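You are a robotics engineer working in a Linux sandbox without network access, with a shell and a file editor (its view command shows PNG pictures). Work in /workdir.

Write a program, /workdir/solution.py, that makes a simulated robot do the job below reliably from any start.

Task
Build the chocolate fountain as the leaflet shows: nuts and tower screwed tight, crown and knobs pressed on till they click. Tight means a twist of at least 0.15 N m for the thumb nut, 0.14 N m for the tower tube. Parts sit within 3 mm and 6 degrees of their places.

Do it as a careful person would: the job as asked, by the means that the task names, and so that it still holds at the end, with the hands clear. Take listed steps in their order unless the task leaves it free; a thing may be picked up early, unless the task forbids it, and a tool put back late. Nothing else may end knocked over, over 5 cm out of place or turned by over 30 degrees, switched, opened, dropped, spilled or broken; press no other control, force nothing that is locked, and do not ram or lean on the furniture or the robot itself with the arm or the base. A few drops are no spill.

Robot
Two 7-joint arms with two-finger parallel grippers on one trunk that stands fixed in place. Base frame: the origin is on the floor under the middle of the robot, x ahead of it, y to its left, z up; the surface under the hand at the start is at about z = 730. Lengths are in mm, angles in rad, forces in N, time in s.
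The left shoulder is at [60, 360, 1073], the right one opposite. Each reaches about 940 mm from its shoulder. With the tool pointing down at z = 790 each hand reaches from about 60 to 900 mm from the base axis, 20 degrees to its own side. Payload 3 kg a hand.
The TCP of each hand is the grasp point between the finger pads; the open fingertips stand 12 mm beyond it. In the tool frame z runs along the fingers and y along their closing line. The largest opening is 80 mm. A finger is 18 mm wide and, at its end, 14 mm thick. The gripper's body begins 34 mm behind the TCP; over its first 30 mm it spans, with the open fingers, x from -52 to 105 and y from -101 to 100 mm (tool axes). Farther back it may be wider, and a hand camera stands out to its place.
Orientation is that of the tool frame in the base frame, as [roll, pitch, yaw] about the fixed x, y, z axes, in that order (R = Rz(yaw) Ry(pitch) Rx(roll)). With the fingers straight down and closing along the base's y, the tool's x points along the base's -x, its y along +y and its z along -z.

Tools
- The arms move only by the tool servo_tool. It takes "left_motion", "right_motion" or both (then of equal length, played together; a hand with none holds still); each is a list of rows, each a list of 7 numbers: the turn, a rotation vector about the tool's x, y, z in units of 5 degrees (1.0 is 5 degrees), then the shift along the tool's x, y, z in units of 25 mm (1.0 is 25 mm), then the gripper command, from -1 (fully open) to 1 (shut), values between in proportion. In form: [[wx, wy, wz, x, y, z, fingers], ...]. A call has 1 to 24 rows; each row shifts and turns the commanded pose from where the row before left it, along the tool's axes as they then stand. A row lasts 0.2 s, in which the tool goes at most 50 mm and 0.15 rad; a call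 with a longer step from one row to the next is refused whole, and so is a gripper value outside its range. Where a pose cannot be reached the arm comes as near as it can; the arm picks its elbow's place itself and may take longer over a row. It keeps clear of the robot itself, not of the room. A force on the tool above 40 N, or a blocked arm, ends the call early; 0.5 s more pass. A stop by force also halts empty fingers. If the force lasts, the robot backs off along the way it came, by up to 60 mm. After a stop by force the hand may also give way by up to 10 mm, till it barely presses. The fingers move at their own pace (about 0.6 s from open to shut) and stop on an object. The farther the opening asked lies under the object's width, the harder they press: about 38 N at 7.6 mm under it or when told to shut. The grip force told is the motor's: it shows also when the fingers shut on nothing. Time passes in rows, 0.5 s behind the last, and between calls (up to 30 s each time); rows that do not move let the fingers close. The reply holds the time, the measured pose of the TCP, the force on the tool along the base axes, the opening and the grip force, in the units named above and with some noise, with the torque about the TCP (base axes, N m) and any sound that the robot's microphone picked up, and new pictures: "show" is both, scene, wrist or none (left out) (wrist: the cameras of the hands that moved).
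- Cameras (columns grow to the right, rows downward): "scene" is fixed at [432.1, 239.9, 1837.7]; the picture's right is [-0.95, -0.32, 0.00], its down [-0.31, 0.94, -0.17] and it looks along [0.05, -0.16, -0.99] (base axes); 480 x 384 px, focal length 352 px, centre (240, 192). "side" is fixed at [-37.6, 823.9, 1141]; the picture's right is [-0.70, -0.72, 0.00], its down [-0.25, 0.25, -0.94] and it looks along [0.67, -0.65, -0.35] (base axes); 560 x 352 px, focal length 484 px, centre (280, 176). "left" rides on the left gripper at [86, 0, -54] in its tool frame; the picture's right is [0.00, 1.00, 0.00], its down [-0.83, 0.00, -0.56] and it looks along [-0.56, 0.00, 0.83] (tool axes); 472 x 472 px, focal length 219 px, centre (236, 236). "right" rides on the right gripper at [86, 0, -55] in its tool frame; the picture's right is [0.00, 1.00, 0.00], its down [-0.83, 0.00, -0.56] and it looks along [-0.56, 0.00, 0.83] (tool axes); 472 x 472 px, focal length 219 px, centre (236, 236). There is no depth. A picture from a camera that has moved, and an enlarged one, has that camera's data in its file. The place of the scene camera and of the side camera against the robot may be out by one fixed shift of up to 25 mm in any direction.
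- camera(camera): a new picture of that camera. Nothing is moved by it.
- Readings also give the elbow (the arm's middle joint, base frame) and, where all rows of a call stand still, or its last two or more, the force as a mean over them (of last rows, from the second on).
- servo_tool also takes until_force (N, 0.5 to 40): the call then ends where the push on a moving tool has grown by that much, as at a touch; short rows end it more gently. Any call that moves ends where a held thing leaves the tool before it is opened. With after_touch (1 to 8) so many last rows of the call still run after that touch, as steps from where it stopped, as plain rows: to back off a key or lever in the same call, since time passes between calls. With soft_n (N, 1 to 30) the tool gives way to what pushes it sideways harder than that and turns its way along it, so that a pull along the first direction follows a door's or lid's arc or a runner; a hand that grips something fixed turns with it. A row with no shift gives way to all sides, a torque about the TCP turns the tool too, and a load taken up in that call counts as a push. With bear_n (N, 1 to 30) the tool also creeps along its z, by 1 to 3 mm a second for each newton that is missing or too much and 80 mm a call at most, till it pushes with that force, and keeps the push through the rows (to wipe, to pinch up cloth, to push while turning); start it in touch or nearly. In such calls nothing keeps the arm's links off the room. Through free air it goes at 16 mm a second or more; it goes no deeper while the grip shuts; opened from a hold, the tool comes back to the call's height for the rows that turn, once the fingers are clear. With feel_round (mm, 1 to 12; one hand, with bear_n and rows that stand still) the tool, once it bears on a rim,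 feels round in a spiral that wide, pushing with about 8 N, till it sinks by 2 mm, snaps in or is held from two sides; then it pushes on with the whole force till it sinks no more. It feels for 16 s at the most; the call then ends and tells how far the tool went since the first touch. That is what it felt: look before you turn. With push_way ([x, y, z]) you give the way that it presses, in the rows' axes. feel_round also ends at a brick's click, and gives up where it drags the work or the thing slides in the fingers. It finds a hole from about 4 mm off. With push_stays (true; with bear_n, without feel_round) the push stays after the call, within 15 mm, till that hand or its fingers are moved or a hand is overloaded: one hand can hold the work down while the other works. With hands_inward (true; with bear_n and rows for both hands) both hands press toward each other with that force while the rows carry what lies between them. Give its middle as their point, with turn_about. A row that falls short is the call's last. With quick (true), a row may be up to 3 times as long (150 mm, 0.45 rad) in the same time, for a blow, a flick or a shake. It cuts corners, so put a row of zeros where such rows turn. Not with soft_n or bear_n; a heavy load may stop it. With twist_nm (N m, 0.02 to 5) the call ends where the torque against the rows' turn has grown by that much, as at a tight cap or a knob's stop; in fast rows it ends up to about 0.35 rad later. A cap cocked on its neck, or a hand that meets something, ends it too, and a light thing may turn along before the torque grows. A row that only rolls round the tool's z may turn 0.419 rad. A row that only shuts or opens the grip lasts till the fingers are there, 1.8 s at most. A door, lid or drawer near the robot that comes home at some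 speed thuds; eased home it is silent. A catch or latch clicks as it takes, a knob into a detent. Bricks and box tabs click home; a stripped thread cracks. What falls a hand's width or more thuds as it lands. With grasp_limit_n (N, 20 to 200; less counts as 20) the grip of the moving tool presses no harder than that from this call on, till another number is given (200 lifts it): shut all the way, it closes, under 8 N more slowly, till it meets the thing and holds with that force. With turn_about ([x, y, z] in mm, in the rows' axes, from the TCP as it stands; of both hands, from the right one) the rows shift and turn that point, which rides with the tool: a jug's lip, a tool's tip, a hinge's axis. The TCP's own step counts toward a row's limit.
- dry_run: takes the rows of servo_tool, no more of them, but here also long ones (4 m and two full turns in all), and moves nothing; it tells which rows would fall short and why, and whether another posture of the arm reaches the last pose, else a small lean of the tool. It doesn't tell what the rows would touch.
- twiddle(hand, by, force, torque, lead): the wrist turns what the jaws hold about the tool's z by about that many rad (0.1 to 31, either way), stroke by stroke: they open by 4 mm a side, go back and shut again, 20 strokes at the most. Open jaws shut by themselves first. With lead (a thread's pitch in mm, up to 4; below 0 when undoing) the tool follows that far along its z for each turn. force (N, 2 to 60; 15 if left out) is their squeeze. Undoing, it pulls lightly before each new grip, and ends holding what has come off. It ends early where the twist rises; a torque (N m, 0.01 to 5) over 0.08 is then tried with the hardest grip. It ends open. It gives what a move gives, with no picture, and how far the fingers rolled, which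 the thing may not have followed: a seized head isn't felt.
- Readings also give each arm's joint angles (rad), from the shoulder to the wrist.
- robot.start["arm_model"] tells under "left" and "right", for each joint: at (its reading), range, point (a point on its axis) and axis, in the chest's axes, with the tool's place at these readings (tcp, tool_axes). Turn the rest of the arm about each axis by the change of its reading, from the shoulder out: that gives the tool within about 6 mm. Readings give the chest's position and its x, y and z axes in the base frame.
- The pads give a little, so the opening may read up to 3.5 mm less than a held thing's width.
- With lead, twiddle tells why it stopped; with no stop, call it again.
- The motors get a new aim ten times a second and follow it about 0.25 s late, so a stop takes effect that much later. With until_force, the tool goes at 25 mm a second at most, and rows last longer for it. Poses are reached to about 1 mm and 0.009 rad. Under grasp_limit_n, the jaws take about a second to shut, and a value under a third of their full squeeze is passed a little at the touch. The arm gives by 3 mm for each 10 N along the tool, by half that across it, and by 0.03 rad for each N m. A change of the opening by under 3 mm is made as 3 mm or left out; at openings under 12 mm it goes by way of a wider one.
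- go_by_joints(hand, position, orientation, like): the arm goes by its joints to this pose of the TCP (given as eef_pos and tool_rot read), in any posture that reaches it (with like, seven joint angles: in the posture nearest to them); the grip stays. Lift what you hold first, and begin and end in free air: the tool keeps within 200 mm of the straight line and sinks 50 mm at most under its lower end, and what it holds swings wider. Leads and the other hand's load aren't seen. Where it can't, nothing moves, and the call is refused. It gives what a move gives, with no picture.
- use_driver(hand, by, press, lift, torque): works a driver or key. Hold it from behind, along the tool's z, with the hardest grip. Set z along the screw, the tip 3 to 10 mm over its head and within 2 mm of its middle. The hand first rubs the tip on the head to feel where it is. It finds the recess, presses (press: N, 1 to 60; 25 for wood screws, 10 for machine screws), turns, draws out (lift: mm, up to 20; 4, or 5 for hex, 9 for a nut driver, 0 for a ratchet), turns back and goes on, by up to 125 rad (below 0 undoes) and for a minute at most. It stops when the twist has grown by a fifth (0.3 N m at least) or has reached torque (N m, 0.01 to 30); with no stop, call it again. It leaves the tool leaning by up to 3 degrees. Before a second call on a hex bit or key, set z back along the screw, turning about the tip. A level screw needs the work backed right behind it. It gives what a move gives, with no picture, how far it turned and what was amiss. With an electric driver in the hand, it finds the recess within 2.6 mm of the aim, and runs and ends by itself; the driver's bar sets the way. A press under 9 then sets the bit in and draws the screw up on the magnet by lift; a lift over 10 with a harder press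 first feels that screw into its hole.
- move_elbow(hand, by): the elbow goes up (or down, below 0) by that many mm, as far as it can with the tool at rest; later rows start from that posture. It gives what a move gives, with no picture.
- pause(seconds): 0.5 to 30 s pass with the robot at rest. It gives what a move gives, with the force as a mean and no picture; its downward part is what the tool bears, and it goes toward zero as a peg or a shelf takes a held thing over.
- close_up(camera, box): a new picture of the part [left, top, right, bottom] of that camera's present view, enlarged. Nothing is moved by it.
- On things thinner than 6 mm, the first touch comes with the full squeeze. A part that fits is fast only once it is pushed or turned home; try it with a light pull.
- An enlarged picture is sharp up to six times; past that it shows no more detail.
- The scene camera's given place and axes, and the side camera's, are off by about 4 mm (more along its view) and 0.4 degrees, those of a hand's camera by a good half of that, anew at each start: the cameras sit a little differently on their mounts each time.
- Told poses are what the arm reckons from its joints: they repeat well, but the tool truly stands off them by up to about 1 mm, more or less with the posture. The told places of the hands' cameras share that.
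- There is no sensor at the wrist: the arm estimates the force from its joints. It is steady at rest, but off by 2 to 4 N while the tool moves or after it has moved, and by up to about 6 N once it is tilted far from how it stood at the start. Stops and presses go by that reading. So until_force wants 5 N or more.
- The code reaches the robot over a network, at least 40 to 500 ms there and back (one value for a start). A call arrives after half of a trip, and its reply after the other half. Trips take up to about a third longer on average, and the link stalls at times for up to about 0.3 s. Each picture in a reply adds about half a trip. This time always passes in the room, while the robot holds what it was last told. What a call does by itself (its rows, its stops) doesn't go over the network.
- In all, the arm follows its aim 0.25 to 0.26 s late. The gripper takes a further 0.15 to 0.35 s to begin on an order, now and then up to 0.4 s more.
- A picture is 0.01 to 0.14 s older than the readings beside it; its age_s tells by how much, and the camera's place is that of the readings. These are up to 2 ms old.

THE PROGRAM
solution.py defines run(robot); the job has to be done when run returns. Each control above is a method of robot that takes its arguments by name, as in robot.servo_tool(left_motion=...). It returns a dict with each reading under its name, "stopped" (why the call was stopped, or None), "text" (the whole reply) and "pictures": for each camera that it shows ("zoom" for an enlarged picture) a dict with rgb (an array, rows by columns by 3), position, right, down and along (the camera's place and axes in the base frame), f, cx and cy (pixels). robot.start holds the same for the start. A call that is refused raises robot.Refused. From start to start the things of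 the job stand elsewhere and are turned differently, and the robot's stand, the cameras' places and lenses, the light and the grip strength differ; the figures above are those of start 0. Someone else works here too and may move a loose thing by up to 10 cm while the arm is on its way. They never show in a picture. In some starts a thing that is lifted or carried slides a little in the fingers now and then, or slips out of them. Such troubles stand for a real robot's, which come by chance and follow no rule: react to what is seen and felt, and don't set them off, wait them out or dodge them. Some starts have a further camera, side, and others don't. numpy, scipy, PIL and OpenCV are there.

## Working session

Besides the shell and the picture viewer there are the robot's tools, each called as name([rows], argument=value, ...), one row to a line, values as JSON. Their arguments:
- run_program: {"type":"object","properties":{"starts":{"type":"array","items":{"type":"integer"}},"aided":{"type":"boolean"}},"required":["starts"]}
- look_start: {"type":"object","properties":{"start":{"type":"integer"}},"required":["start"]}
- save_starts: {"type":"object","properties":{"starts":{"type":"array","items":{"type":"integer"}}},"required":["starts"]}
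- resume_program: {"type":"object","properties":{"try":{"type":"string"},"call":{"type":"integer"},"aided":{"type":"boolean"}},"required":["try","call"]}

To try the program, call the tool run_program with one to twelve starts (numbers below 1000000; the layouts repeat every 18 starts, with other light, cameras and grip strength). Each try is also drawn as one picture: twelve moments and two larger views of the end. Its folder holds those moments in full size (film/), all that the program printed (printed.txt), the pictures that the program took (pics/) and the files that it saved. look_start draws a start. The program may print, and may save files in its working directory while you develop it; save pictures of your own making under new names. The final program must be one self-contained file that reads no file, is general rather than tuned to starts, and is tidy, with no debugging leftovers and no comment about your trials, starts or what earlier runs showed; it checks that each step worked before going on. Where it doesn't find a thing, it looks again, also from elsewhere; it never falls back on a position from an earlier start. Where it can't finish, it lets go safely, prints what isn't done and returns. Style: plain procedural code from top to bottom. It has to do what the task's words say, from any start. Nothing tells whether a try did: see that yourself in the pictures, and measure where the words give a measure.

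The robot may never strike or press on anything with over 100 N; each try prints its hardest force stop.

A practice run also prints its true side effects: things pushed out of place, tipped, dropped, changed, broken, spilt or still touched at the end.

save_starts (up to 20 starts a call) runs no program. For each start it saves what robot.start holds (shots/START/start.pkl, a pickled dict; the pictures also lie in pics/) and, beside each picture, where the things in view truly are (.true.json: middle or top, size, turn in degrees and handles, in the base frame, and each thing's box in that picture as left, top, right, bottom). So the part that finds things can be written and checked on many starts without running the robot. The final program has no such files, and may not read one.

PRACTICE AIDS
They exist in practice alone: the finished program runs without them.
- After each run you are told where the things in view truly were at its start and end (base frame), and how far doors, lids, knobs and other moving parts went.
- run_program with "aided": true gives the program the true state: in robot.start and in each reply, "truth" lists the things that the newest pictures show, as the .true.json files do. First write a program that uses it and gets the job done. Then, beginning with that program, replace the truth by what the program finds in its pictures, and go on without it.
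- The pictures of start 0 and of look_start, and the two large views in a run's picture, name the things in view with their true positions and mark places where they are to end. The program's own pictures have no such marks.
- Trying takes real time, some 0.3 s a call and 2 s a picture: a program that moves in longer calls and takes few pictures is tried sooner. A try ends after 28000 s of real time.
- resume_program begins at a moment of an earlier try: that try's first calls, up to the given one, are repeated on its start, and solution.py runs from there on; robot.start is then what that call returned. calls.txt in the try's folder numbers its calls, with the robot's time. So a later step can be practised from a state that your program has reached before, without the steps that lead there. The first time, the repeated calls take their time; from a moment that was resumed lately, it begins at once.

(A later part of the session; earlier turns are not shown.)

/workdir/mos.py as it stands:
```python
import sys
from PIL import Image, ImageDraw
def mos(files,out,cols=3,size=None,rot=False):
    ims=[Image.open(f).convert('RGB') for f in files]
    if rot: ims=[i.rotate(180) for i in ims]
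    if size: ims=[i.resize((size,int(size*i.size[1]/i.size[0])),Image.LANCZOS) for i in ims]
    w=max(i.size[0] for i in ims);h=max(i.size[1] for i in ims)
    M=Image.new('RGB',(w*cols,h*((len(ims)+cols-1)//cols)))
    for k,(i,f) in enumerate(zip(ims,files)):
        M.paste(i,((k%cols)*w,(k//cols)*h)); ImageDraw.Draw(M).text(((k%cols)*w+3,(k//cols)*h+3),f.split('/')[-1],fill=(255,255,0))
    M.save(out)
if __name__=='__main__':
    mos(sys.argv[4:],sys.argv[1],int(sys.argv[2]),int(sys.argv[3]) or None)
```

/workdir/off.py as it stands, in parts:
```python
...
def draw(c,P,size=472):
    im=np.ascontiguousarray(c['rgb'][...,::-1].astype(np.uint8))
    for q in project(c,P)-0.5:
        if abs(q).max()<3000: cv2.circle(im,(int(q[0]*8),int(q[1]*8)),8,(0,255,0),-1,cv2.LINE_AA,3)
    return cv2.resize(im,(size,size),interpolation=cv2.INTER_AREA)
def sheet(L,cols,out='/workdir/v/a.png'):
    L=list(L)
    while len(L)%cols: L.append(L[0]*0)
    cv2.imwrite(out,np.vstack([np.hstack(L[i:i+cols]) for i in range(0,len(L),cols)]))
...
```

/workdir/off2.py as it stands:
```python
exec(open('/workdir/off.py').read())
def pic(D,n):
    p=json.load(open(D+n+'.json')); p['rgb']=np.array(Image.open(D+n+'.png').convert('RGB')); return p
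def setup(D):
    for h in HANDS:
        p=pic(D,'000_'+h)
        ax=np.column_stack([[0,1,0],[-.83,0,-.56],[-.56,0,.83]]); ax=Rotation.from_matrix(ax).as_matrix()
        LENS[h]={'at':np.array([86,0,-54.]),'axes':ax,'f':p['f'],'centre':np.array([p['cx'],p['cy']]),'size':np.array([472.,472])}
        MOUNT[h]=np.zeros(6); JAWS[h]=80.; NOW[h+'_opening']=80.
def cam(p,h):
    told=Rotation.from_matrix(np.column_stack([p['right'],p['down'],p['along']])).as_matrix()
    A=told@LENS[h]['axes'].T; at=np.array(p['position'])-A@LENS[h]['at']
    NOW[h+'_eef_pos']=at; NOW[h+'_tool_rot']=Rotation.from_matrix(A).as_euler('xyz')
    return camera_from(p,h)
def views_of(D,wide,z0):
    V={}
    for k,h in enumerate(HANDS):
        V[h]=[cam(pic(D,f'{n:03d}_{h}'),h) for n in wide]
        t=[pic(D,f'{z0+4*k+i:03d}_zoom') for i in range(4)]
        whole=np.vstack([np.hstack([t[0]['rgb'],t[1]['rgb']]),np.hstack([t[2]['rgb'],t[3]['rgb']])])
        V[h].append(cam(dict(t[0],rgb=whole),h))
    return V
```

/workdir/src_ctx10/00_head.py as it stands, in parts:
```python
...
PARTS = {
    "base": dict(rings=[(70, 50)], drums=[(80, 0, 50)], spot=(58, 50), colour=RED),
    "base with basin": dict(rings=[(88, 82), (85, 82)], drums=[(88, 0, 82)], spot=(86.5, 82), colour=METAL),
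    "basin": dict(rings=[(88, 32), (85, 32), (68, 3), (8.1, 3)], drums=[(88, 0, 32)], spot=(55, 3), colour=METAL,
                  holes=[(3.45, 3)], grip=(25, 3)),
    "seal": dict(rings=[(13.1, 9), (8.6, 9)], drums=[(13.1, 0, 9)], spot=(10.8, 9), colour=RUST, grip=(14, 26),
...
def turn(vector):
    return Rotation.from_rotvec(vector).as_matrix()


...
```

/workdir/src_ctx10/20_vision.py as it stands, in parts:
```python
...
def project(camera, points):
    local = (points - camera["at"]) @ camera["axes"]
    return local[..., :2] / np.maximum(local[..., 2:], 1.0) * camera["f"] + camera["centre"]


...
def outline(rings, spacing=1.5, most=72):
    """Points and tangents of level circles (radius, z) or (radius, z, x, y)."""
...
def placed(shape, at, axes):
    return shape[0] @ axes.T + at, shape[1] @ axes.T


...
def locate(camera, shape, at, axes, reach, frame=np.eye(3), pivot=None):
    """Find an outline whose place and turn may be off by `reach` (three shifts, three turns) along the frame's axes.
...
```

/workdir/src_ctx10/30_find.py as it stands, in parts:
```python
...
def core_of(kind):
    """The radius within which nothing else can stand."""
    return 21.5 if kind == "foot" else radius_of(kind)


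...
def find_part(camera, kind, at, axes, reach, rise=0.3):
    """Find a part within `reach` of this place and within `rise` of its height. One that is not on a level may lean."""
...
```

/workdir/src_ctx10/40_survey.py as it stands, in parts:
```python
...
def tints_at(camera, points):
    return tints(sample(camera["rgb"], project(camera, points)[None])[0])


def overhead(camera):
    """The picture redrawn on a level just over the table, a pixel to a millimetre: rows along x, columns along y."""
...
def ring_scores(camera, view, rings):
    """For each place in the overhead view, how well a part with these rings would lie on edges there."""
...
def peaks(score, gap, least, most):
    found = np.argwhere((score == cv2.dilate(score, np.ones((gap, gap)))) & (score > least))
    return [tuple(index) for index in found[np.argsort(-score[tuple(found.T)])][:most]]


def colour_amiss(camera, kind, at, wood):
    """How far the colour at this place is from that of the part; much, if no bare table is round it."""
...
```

View /workdir/v/a.png

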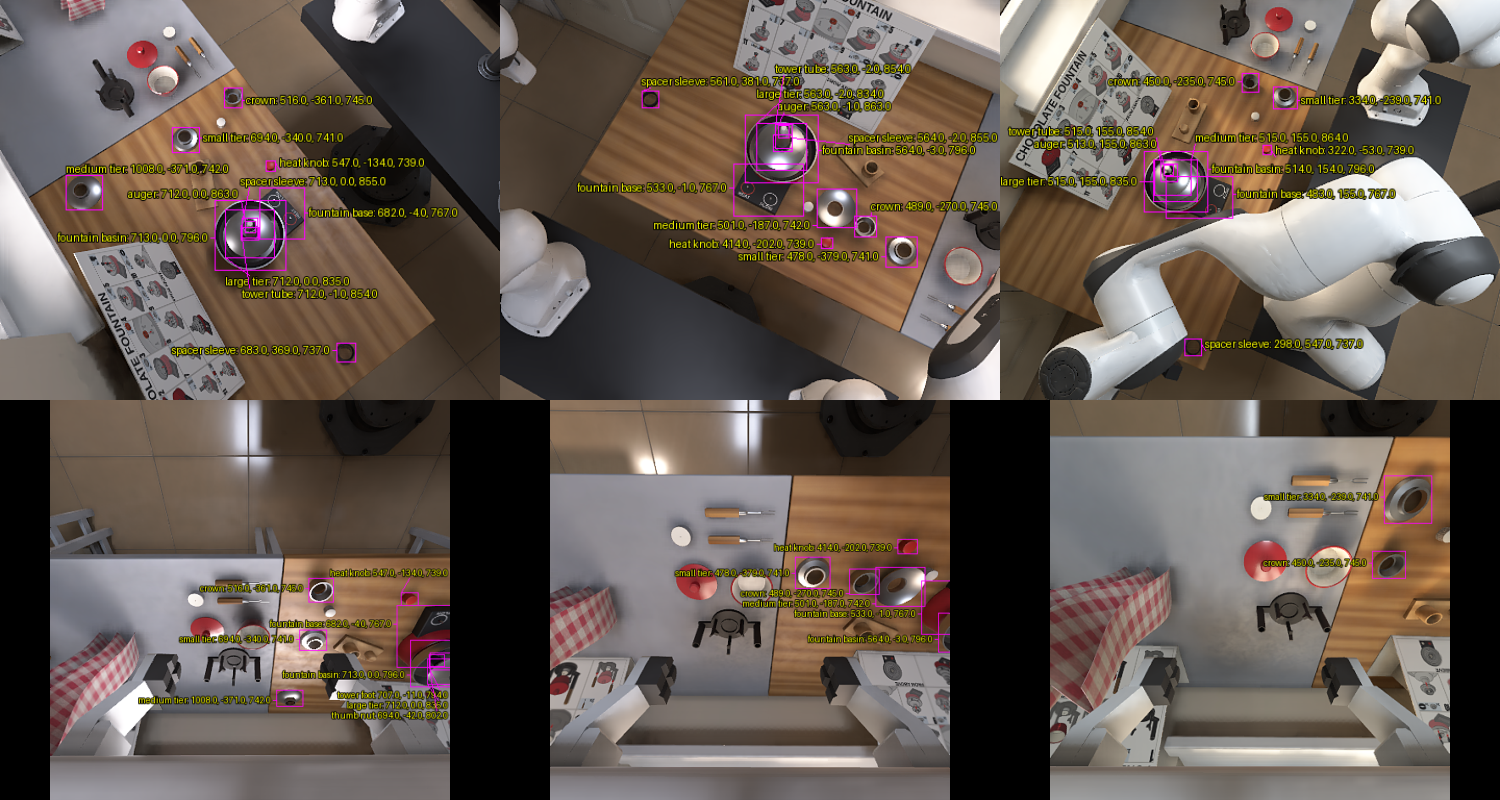

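```bash
cd /workdir && python3 mos.py v/a.png 4 400 runs/057_start502/pics/{355,356,384}_zoom.png runs/057_start502/pics/377_zoom.png runs/057_start507/pics/{361,379,381}_zoom.png runs/057_start507/pics/396_zoom.png runs/057_start508/pics/{007,370,385,363}_zoom.png; sed -n 318,345p runs/057_start502/calls.txt | awk '{printf "%s:%s:%s  ", $1,$2,$4}'; cat runs/057_start502/pics/356_zoom.json
cat > t76.py <<'EOF'
exec(open('off2.py').read())
def closeview(D,ns,h):
    t=[pic(D,f'{n:03d}_zoom') for n in ns]
    whole=np.vstack([np.hstack([t[0]['rgb'],t[1]['rgb']]),np.hstack([t[2]['rgb'],t[3]['rgb']])])
    return cam(dict(t[0],rgb=whole),h)
CASES=[('508',ns,'left','sleeve',(298,547)) for ns in ((6,7,8,9),(369,370,371,372),(384,385,386,387),(403,404,405,406),(418,419,420,421))]+[('507',ns,'right','medium tier',(501,-187)) for ns in ((378,379,380,381),(393,394,395,396),(407,408,409,410))]
if __name__=='__main__':
  for s,ns,h,kind,at in CASES:
    D=f'runs/057_start{s}/pics/'; setup(D); c=closeview(D,ns,h); v=overhead(c); at=np.array([*at,730.])
    sc=ring_scores(c,v,PARTS[kind]['rings']); m=np.linalg.norm(v['grid'][...,:2]-at[:2],axis=2)<10
    i=np.unravel_index(np.argmax(sc*m),sc.shape); p=np.append(v['grid'][i][:2],730)
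    around = tints_at(c, outline([(core_of(kind) + 12, 0)])[0] + p); w=v['wood']
    bare = (abs(around[:, 0] - w[0]) < 0.17) & (around[:, 1] > w[1] - 0.28)
    print(s,ns[0],'pix',project(c,at).round(),'seen',v['seen'][i],'ring',round(float(sc[i]),2),p,'rank',int((np.array([sc[j] for j in peaks(sc,21,.3,99)])>sc[i]).sum()),'bare',bare.mean().round(2),'amiss',round(float(colour_amiss(c,kind,p,w)),2),'tint',np.median(tints_at(c, outline([PARTS[kind]["spot"]])[0] + p), axis=0)-np.append(w[:2],np.median(around[bare,2])),'share',round(find_part(c,kind,p,np.eye(3),2.,2.)[2],2),flush=True)
EOF
time python3 t76.py
```

```text
318:1316.8:servo_tool  319:1319.4:servo_tool  320:1322.3:servo_tool  321:1324.5:servo_tool  322:1324.9:close_up  323:1325.5:close_up  324:1326.1:close_up  325:1326.7:close_up  326:1327.2:close_up  327:1327.8:close_up  328:1328.4:close_up  329:1329.0:close_up  330:1358.4:servo_tool  331:1361.7:servo_tool  332:1362.3:dry_run  333:1368.8:servo_tool  334:1369.9:servo_tool  335:1370.3:close_up  336:1376.5:servo_tool  337:1377.6:servo_tool  338:1380.1:servo_tool  339:1382.8:servo_tool  340:1385.6:servo_tool  341:1388.2:servo_tool  342:1388.6:close_up  343:1389.2:close_up  344:1389.8:close_up  345:1390.4:close_up  {"position": [915.2, -339.2, 937.3], "right": [-0.2577, -0.9662, -0.0039], "down": [-0.9505, 0.2543, -0.1781], "along": [0.1732, -0.0421, -0.984], "f": 823.7, "cx": 227.2, "cy": 191.5, "age_s": 0.09}508 6 pix [903.  98.] seen True ring 0.46 [297. 544. 730.] rank 4 bare 0.93 amiss 0.42 tint [-0.04 -0.03 -0.52] share 0.32
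508 369 pix [835. -26.] seen False ring 0.09 [302. 553. 730.] rank 7 bare 1.0 amiss 0.72 tint [ 0.02  0.06 -0.23] share 0.14
508 384 pix [1009.  140.] seen False ring 0.0 [296. 551. 730.] rank 10 bare 0.92 amiss 1.71 tint [0.13 0.38 0.06] share 0.0
508 403 pix [1033. -163.] seen False ring 0.0 [297. 540. 730.] rank 9 bare 1.0 amiss 0.81 tint [-0.    0.07  0.  ] share 0.0
508 418 pix [895.  99.] seen True ring 0.51 [298. 544. 730.] rank 1 bare 0.9 amiss 0.58 tint [ 0.    0.01 -0.59] share 0.33
507 378 pix [449. 352.] seen True ring 0.4 [ 501. -186.  730.] rank 2 bare 0.94 amiss 0.0 tint [-0.29 -0.32  0.54] share 0.31
507 393 pix [594. 483.] seen True ring 0.38 [ 500. -189.  730.] rank 3 bare 0.83 amiss 0.0 tint [-0.27 -0.32  0.58] share 0.3
507 407 pix [553. 297.] seen True ring 0.43 [ 502. -188.  730.] rank 2 bare 0.93 amiss 0.0 tint [-0.29 -0.33  0.52] share 0.34
real	0m14.797s
user	0m14.066s
sys	0m1.062s
```

View /workdir/v/a.png

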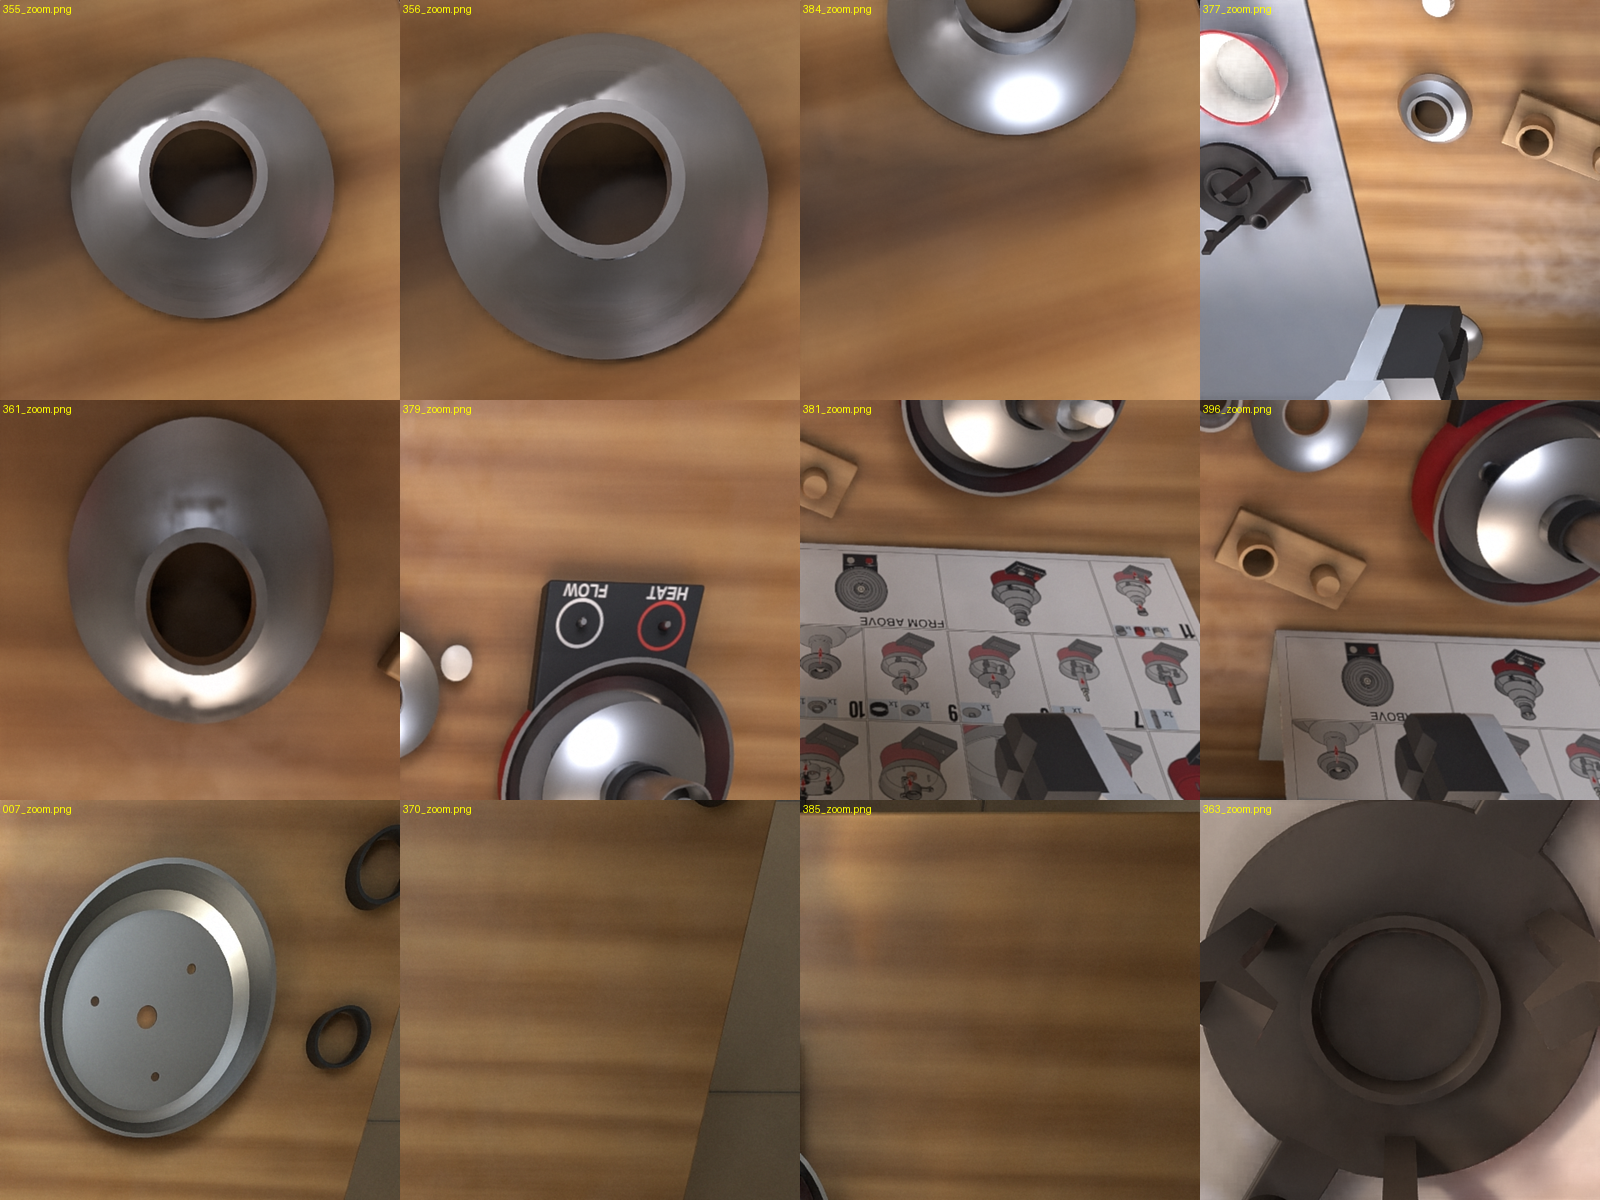

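```bash
cd /workdir && for d in 043_start322 042_start304 039_start124 040_start214; do grep -A7 "pick medium" runs/$d/log.txt 2>/dev/null | cut -c1-200; done; cat > t77.py <<'EOF'
__name__='x'
exec(open('t76.py').read())
L=[]
for s,ns,h,kind,at in CASES[5:]:
    D=f'runs/057_start{s}/pics/'; setup(D); c=closeview(D,ns,h); A=turn((0,np.pi,0))
    at,_,sh=locate(c,outline([(49,0)]),np.array([*at,755.]),A,(6,6,0.3,0,0,0)); print(at,sh)
    print([(z,round(locate(c,outline([(17.9,z)]),at,A,(.3,.3,.3,0,0,0))[2],2)) for z in range(5,27,2)])
    p=project(c,at).astype(int); P=placed(outline([(49,0),(17.9,12),(17.9,25)],4),at,A)[0]
    c2=dict(c,rgb=cv2.resize(c['rgb'][p[1]-85:p[1]+85,p[0]-85:p[0]+85],None,fx=3,fy=3,interpolation=cv2.INTER_CUBIC).clip(0,255),f=c['f']*3,centre=(c['centre']-p+85)*3)
    L.append(draw(c2,P,510))
sheet(L,3)
EOF
python3 t77.py
```

```text
   pick medium tier right [ 943.34 -350.32  759.86] lean 0.78 room 14.7
#318 servo right=4 t1260 [ 943.2 -349.9  778.1] F[ 0.6 -0.7  2. ] M[-0.07  0.14  0.09] o54.7 g0.1 j[-0.   1.4  0.1] 
#319 servo right=4 until_force=9 t1261 [ 943.7 -351.   760.8] F[ 0.4 -2.8  1.6] M[ 0.13 -0.07  0.22] o54.7 g0.1 j[-0.   1.5  0.1] 
#320 servo right=3 t1263 [ 943.7 -349.8  759.4] F[-1.  -2.9  1.7] M[ 0.16 -0.15  0.15] o54.7 g0.1 j[-0.   1.5  0.1] 
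#321 servo right=1 t1264 [ 943.5 -350.1  759.6] F[-1.9 -1.5  0.8] M[ 0.04 -0.24  0.06] o42.1 g30.8 j[-0.   1.5  0.1] 
#322 servo right=3 t1266 [ 943.  -350.2  799.6] F[ 0.2 -3.1 -1.4] M[ 0.11 -0.27  0.13] o42.1 g30.9 j[-0.   1.3  0.1] 
-- (set down medium tier )
#323 dry every row is in reach
--
   pick medium tier right [ 480.28 -241.03  757.01] lean 0.0 room 40.0
#333 servo right=5 t1282 [ 480.5 -241.4  778.4] F[-0.4  0.5  0.1] M[-0.18  0.    0.12] o55.1 g0.0 j[ 1.1  0.5 -0.7] 
#334 servo right=4 until_force=9 t1283 [ 480.5 -241.   757.9] F[ 0.2 -1.1  1.1] M[-0.03  0.03  0.12] o55.1 g0.1 j[ 1.   0.5 -0.6] 
#335 servo right=1 t1285 [ 480.1 -240.7  757.6] F[ 0.4 -1.5  0.9] M[0.08 0.04 0.09] o42.1 g31.0 j[ 1.   0.5 -0.6] 
#336 servo right=3 t1286 [ 479.9 -240.8  797.3] F[-0.1 -0.2 -1.7] M[ 0.   -0.16 -0.02] o42.1 g31.0 j[ 1.2  0.4 -0.7] 
#337 servo right=17 t1291 [688.1  62.8 961.1] F[ 0.5  0.4 -0.7] M[-0.17  0.11  0.09] o42.1 g30.4 j[ 1.   0.9 -0.7] 
    loc [712.18  -2.98 730.01] moved [-0.6  -1.33  0.01] tilt [-0. -0.] dyaw 0.0 share 0.99
    loc [712.18  -2.98 730.01] moved [-0.61 -1.34  0.01] tilt [-0. -0.] dyaw 0.0 share 0.99
[ 500.28 -187.13  755.  ] 0.7638888888888888
[(5, 0.49), (7, 0.47), (9, 0.42), (11, 0.36), (13, 0.28), (15, 0.21), (17, 0.11), (19, 0.01), (21, 0.01), (23, 0.01), (25, 0.0)]
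[ 501.62 -186.87  755.01] 0.9583333333333334
[(5, 0.46), (7, 0.43), (9, 0.32), (11, 0.12), (13, 0.36), (15, 0.4), (17, 0.42), (19, 0.31), (21, 0.38), (23, 0.38), (25, 0.43)]
[ 501.19 -186.94  755.  ] 0.6666666666666666
[(5, 0.33), (7, 0.19), (9, 0.0), (11, 0.04), (13, 0.28), (15, 0.29), (17, 0.38), (19, 0.6), (21, 0.67), (23, 0.65), (25, 0.5)]
```

View /workdir/v/a.png

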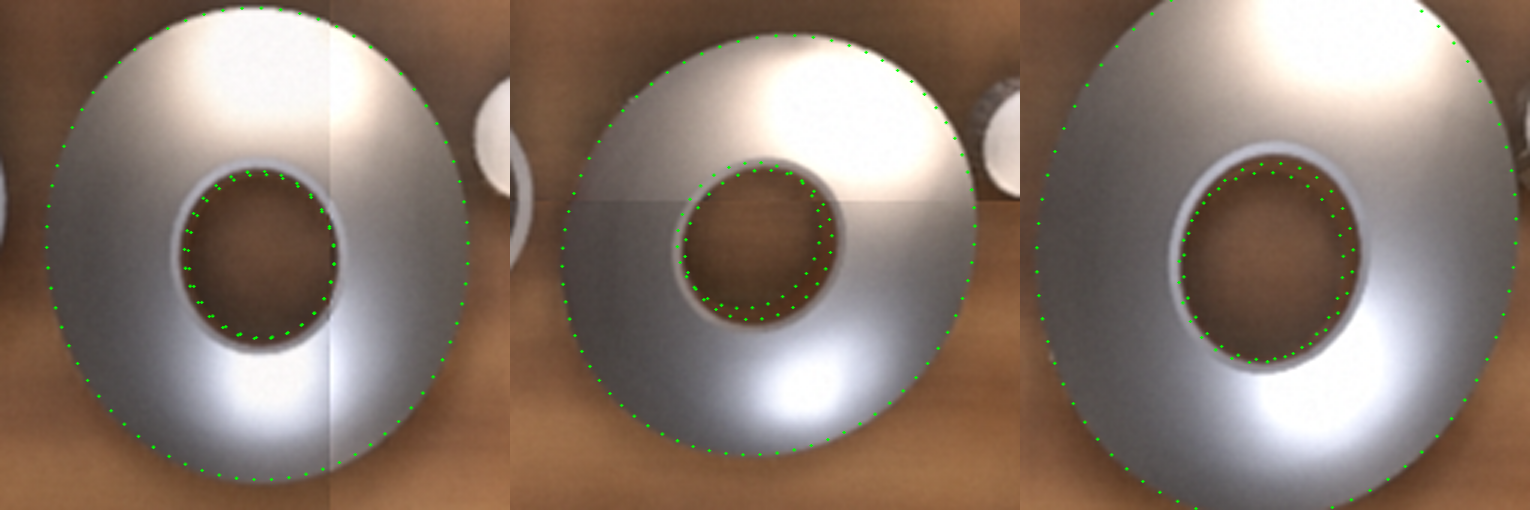

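```bash
cd /workdir; wc -l src/*; cat ed.py; cat build.py; cat src/00_head*
```

```text
  136 src/00_head.py
  119 src/10_motion.py
  205 src/20_vision.py
  163 src/30_find.py
  207 src/35_room.py
  293 src/40_survey.py
  437 src/50_handle.py
  303 src/60_build.py
 1863 total
def sub(f,a,b):
    f='/workdir/src/'+f if f[0].isdigit() else f
    import glob; f=glob.glob(f+'*')[0] if not f.endswith('.py') else f
    s=open(f).read(); assert s.count(a)==1,(f,s.count(a),a); open(f,'w').write(s.replace(a,b))
def func(f,name,new):
    import glob,re; f=glob.glob('/workdir/src/'+f+'*')[0]; s=open(f).read()
    m=re.search(r'^def '+name+r'\(.*?(?=\n\n\n|\n*\Z)',s,re.S|re.M); assert m,name
    open(f,'w').write(s[:m.start()]+new.strip('\n')+s[m.end():])
"""build.py [exp.py|-|final] [run_dir checkpoint]"""
import sys,glob,pickle
src=''.join(open(f).read() for f in sorted(glob.glob('/workdir/src/*.py')))
if sys.argv[1]!='final':
    ck=None
    if len(sys.argv)>2:
        ck=open(f'/workdir/runs/{sys.argv[2]}/ck_{sys.argv[3]}.pkl','rb').read()
        if len(sys.argv)>4: ck=pickle.dumps((int(sys.argv[4]),*pickle.loads(ck)[1:]))
        print('resume try',sys.argv[2],'call',pickle.loads(ck)[0])
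    src+=f'\n_RESUME={ck!r}\n'+open('/workdir/dev_tail.py').read()+open(sys.argv[1]).read()
open('/workdir/solution.py','w').write(src)
compile(src,'s','exec')
"""Build the chocolate fountain as its leaflet shows. Lengths are in mm, in the robot's base frame."""
import functools
import itertools

import cv2
import numpy as np
from scipy.optimize import least_squares
from scipy.spatial.transform import Rotation

HANDS = ("left", "right")
UP = np.array([0.0, 0.0, 1.0])
DOWNWARD = np.diag([-1.0, 1.0, -1.0])
TABLE = 730.0
SHOULDER = {"left": np.array([60.0, 360.0, 1073.0]), "right": np.array([60.0, -360.0, 1073.0])}
WRIST_MIDDLE = {"left": -0.785, "right": 0.785}
WRIST_RANGE = 2.86
ARM = 713.0

AUGER_PITCH = 18.3
STUD_CIRCLE = 44.0
BASIN_FLOOR = 53.0
LEEWAY = 36.0   # how far the fountain may be drawn from where it stood
PINS = np.array([[-114.0, 32.0, 0.0], [-114.0, -32.0, 0.0]])
STUDS = STUD_CIRCLE * np.array([[1.0, 0.0, 0.0], [-0.5, 0.866, 0.0], [-0.5, -0.866, 0.0]])

# Each part, standing, from its bottom: rings (radius, z) that show from above, drums (radius, low, high) that
# make up its body, a circle on which to read its colour, and the range of that colour against the table's
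# (red to green, green to blue, brightness). It is gripped at a height, where it has a width. Holes lie on the
# studs' circle; a part with bores (radius, z) is known by its drums and those.
METAL, DARK = ((-0.45, -0.62, -0.4), (-0.1, -0.18, 1.3)), ((-0.45, -0.62, -1.6), (-0.1, -0.18, -0.15))
RED, RUST = ((0.2, -0.65, -2.0), (1.5, -0.14, 1.0)), ((0.2, -0.2, -1.5), (0.9, 0.25, 0.5))
WHITE = ((-0.45, -0.62, 0.2), (-0.1, -0.18, 1.6))
PARTS = {
    "base": dict(rings=[(70, 50)], drums=[(80, 0, 50)], spot=(58, 50), colour=RED),
    "base with basin": dict(rings=[(88, 82), (85, 82)], drums=[(88, 0, 82)], spot=(86.5, 82), colour=METAL),
    "basin": dict(rings=[(88, 32), (85, 32), (68, 3), (8.1, 3)], drums=[(88, 0, 32)], spot=(55, 3), colour=METAL,
                  holes=[(3.45, 3)], grip=(25, 3)),
    "seal": dict(rings=[(13.1, 9), (8.6, 9)], drums=[(13.1, 0, 9)], spot=(10.8, 9), colour=RUST, grip=(14, 26),
                 shut=23.5, bores=[(8.6, 9)]),
    "foot": dict(rings=[(21.5, 23), (19.1, 23)], drums=[(53, 0, 4), (21.5, 4, 23)], spot=(20.3, 23), colour=METAL,
                 holes=[(3.15, 4), (9, 4)], grip=(20, 43), under=dict(rings=[(21.5, 0)], holes=[(3.15, 0), (9, 0)])),
    "thumb nut": dict(rings=[(12.5, 29)], drums=[(7.5, 0, 17), (12.5, 17, 29)], spot=(7, 30), colour=DARK,
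                      grip=(31, 25), bores=[]),
    "tube": dict(rings=[(16.2, 124.5), (15.1, 124.5)], grip=(111, 35), bores=[(14.3, 0), (15.1, 124.5)],
                 drums=[(16.2, 0, 2), (17.5, 2, 38), (21.5, 38, 42), (17.5, 42, 120), (16.2, 120, 124.5)]),
    "auger": dict(rings=[(5.4, 143)], drums=[(13.3, 0, 118), (6.6, 118, 141.5)], grip=(140, 13)),
    "large tier": dict(rings=[(21.5, 27), (17.9, 27), (60, 2)], drums=[(60, 0, 5), (45, 5, 12), (21.5, 12, 27)],
                       spot=(42, 9), colour=METAL, grip=(29, 43)),
    "medium tier": dict(rings=[(21.5, 25), (17.9, 25), (49, 2)], drums=[(49, 0, 5), (38, 5, 12), (21.5, 12, 25)],
                        spot=(35, 9), colour=METAL, grip=(27, 43)),
    "small tier": dict(rings=[(21.5, 23), (17.9, 23), (38, 2), (33, 8.6)], drums=[(38, 0, 10), (21.5, 10, 23)],
                       spot=(27, 11), colour=METAL, grip=(25, 43)),
    "sleeve": dict(rings=[(21.5, 14), (19.1, 14)], drums=[(21.5, 0, 14)], spot=(20.3, 14), colour=DARK, grip=(15, 43),
                   bores=[(19.1, 14)]),
    "crown": dict(rings=[(26, 30), (22.9, 30), (14, 18)], drums=[(21.5, 0, 18), (26, 18, 30)], spot=(24.5, 30),
                  colour=METAL, grip=(28, 52)),
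    "red knob": dict(rings=[(12.4, 17)], drums=[(12.4, 0, 17)], spot=(7, 18), colour=RED, grip=(18, 25), bores=[]),
    "white knob": dict(rings=[(12.4, 17)], drums=[(12.4, 0, 17)], spot=(7, 18), colour=WHITE, grip=(18, 25), bores=[]),
}

# The leaflet's steps: the part, its place on the base, and the height at which it first meets what is there.
# The knobs go on the pins of their colour.
STEPS = [("basin", 50 * UP, 75), ("seal", 53 * UP, 75), ("foot", 53 * UP, 75),
         *(("thumb nut", stud + 57 * UP, 70) for stud in STUDS), ("tube", 62 * UP, 76), ("auger", 62 * UP, 187),
         ("large tier", 91.3 * UP, 207), ("sleeve", 118.3 * UP, 207), ("medium tier", 121.3 * UP, 207),
         ("sleeve", 146.3 * UP, 207), ("small tier", 151.4 * UP, 207), ("crown", 177 * UP, 207),
         ("red knob", 24 * UP, 35), ("white knob", 24 * UP, 35)]
# Tilts at which a part that has fallen may come to rest.
RESTS = {"thumb nut": (1.285, np.pi / 2, np.pi), "tube": (1.62,), "auger": (np.pi / 2,), "crown": (1.42, np.pi),
         "red knob": (np.pi / 2, np.pi), "white knob": (np.pi / 2, np.pi), "foot": (np.pi,)}
LONG = ("tube", "auger")
CLICKING = ("crown", "red knob", "white knob")
THREADS = {"thumb nut": (0.8, 5.0), "tube": (2.8, 8.0)}     # pitch and length
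TIGHT = 0.33    # N m: enough over the leaflet's twists to cover the error of the arm's reading

NOW = {}        # the robot and its latest readings
JAWS = {}       # the opening last asked of each hand
LENS = {}       # how each hand's camera is told to sit on the tool
MOUNT = {}      # how far it was measured to be off that
HELD = {}       # what each hand holds, and where in the tool's frame
THINGS = []     # the loose parts on the table
CLUTTER = []    # everything else there, as posts (x, y, radius, top)
MISTAKEN = []   # sightings that a closer look has ruled out
FAILED = []     # grips that went wrong
FALLEN = set()  # kinds of parts of which one may have fallen
FOUNTAIN = {"on": []}   # where the base stands and what is on it


class Trouble(Exception):
    """A step did not go as it should."""


def other_than(hand):
    return HANDS[1 - HANDS.index(hand)]


def turn(vector):
    return Rotation.from_rotvec(vector).as_matrix()


def spin(angle):
    return turn(UP * angle)


def turn_of(matrix):
    return Rotation.from_matrix(matrix).as_rotvec()


def heading(angle):
    return np.array([np.cos(angle), np.sin(angle), 0.0])


def bearing(vector):
    return np.arctan2(vector[1], vector[0])


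def wrapped(angle, period=2 * np.pi):
    return (angle + period / 2) % period - period / 2


def apart(a, b):
    return np.hypot(a[0] - b[0], a[1] - b[1])


def lean_of(direction):
    """The shortest turn that takes the vertical to this direction."""
    pivot = np.cross(UP, direction)
    sine = np.linalg.norm(pivot)
    return pivot * np.arctan2(sine, direction[2]) / max(sine, 1e-9)


def facing(yaw, lean=(0.0, 0.0, 0.0)):
    """Tool axes: fingers down, turned by yaw, then leaned."""
    return turn(lean) @ spin(yaw) @ DOWNWARD
```

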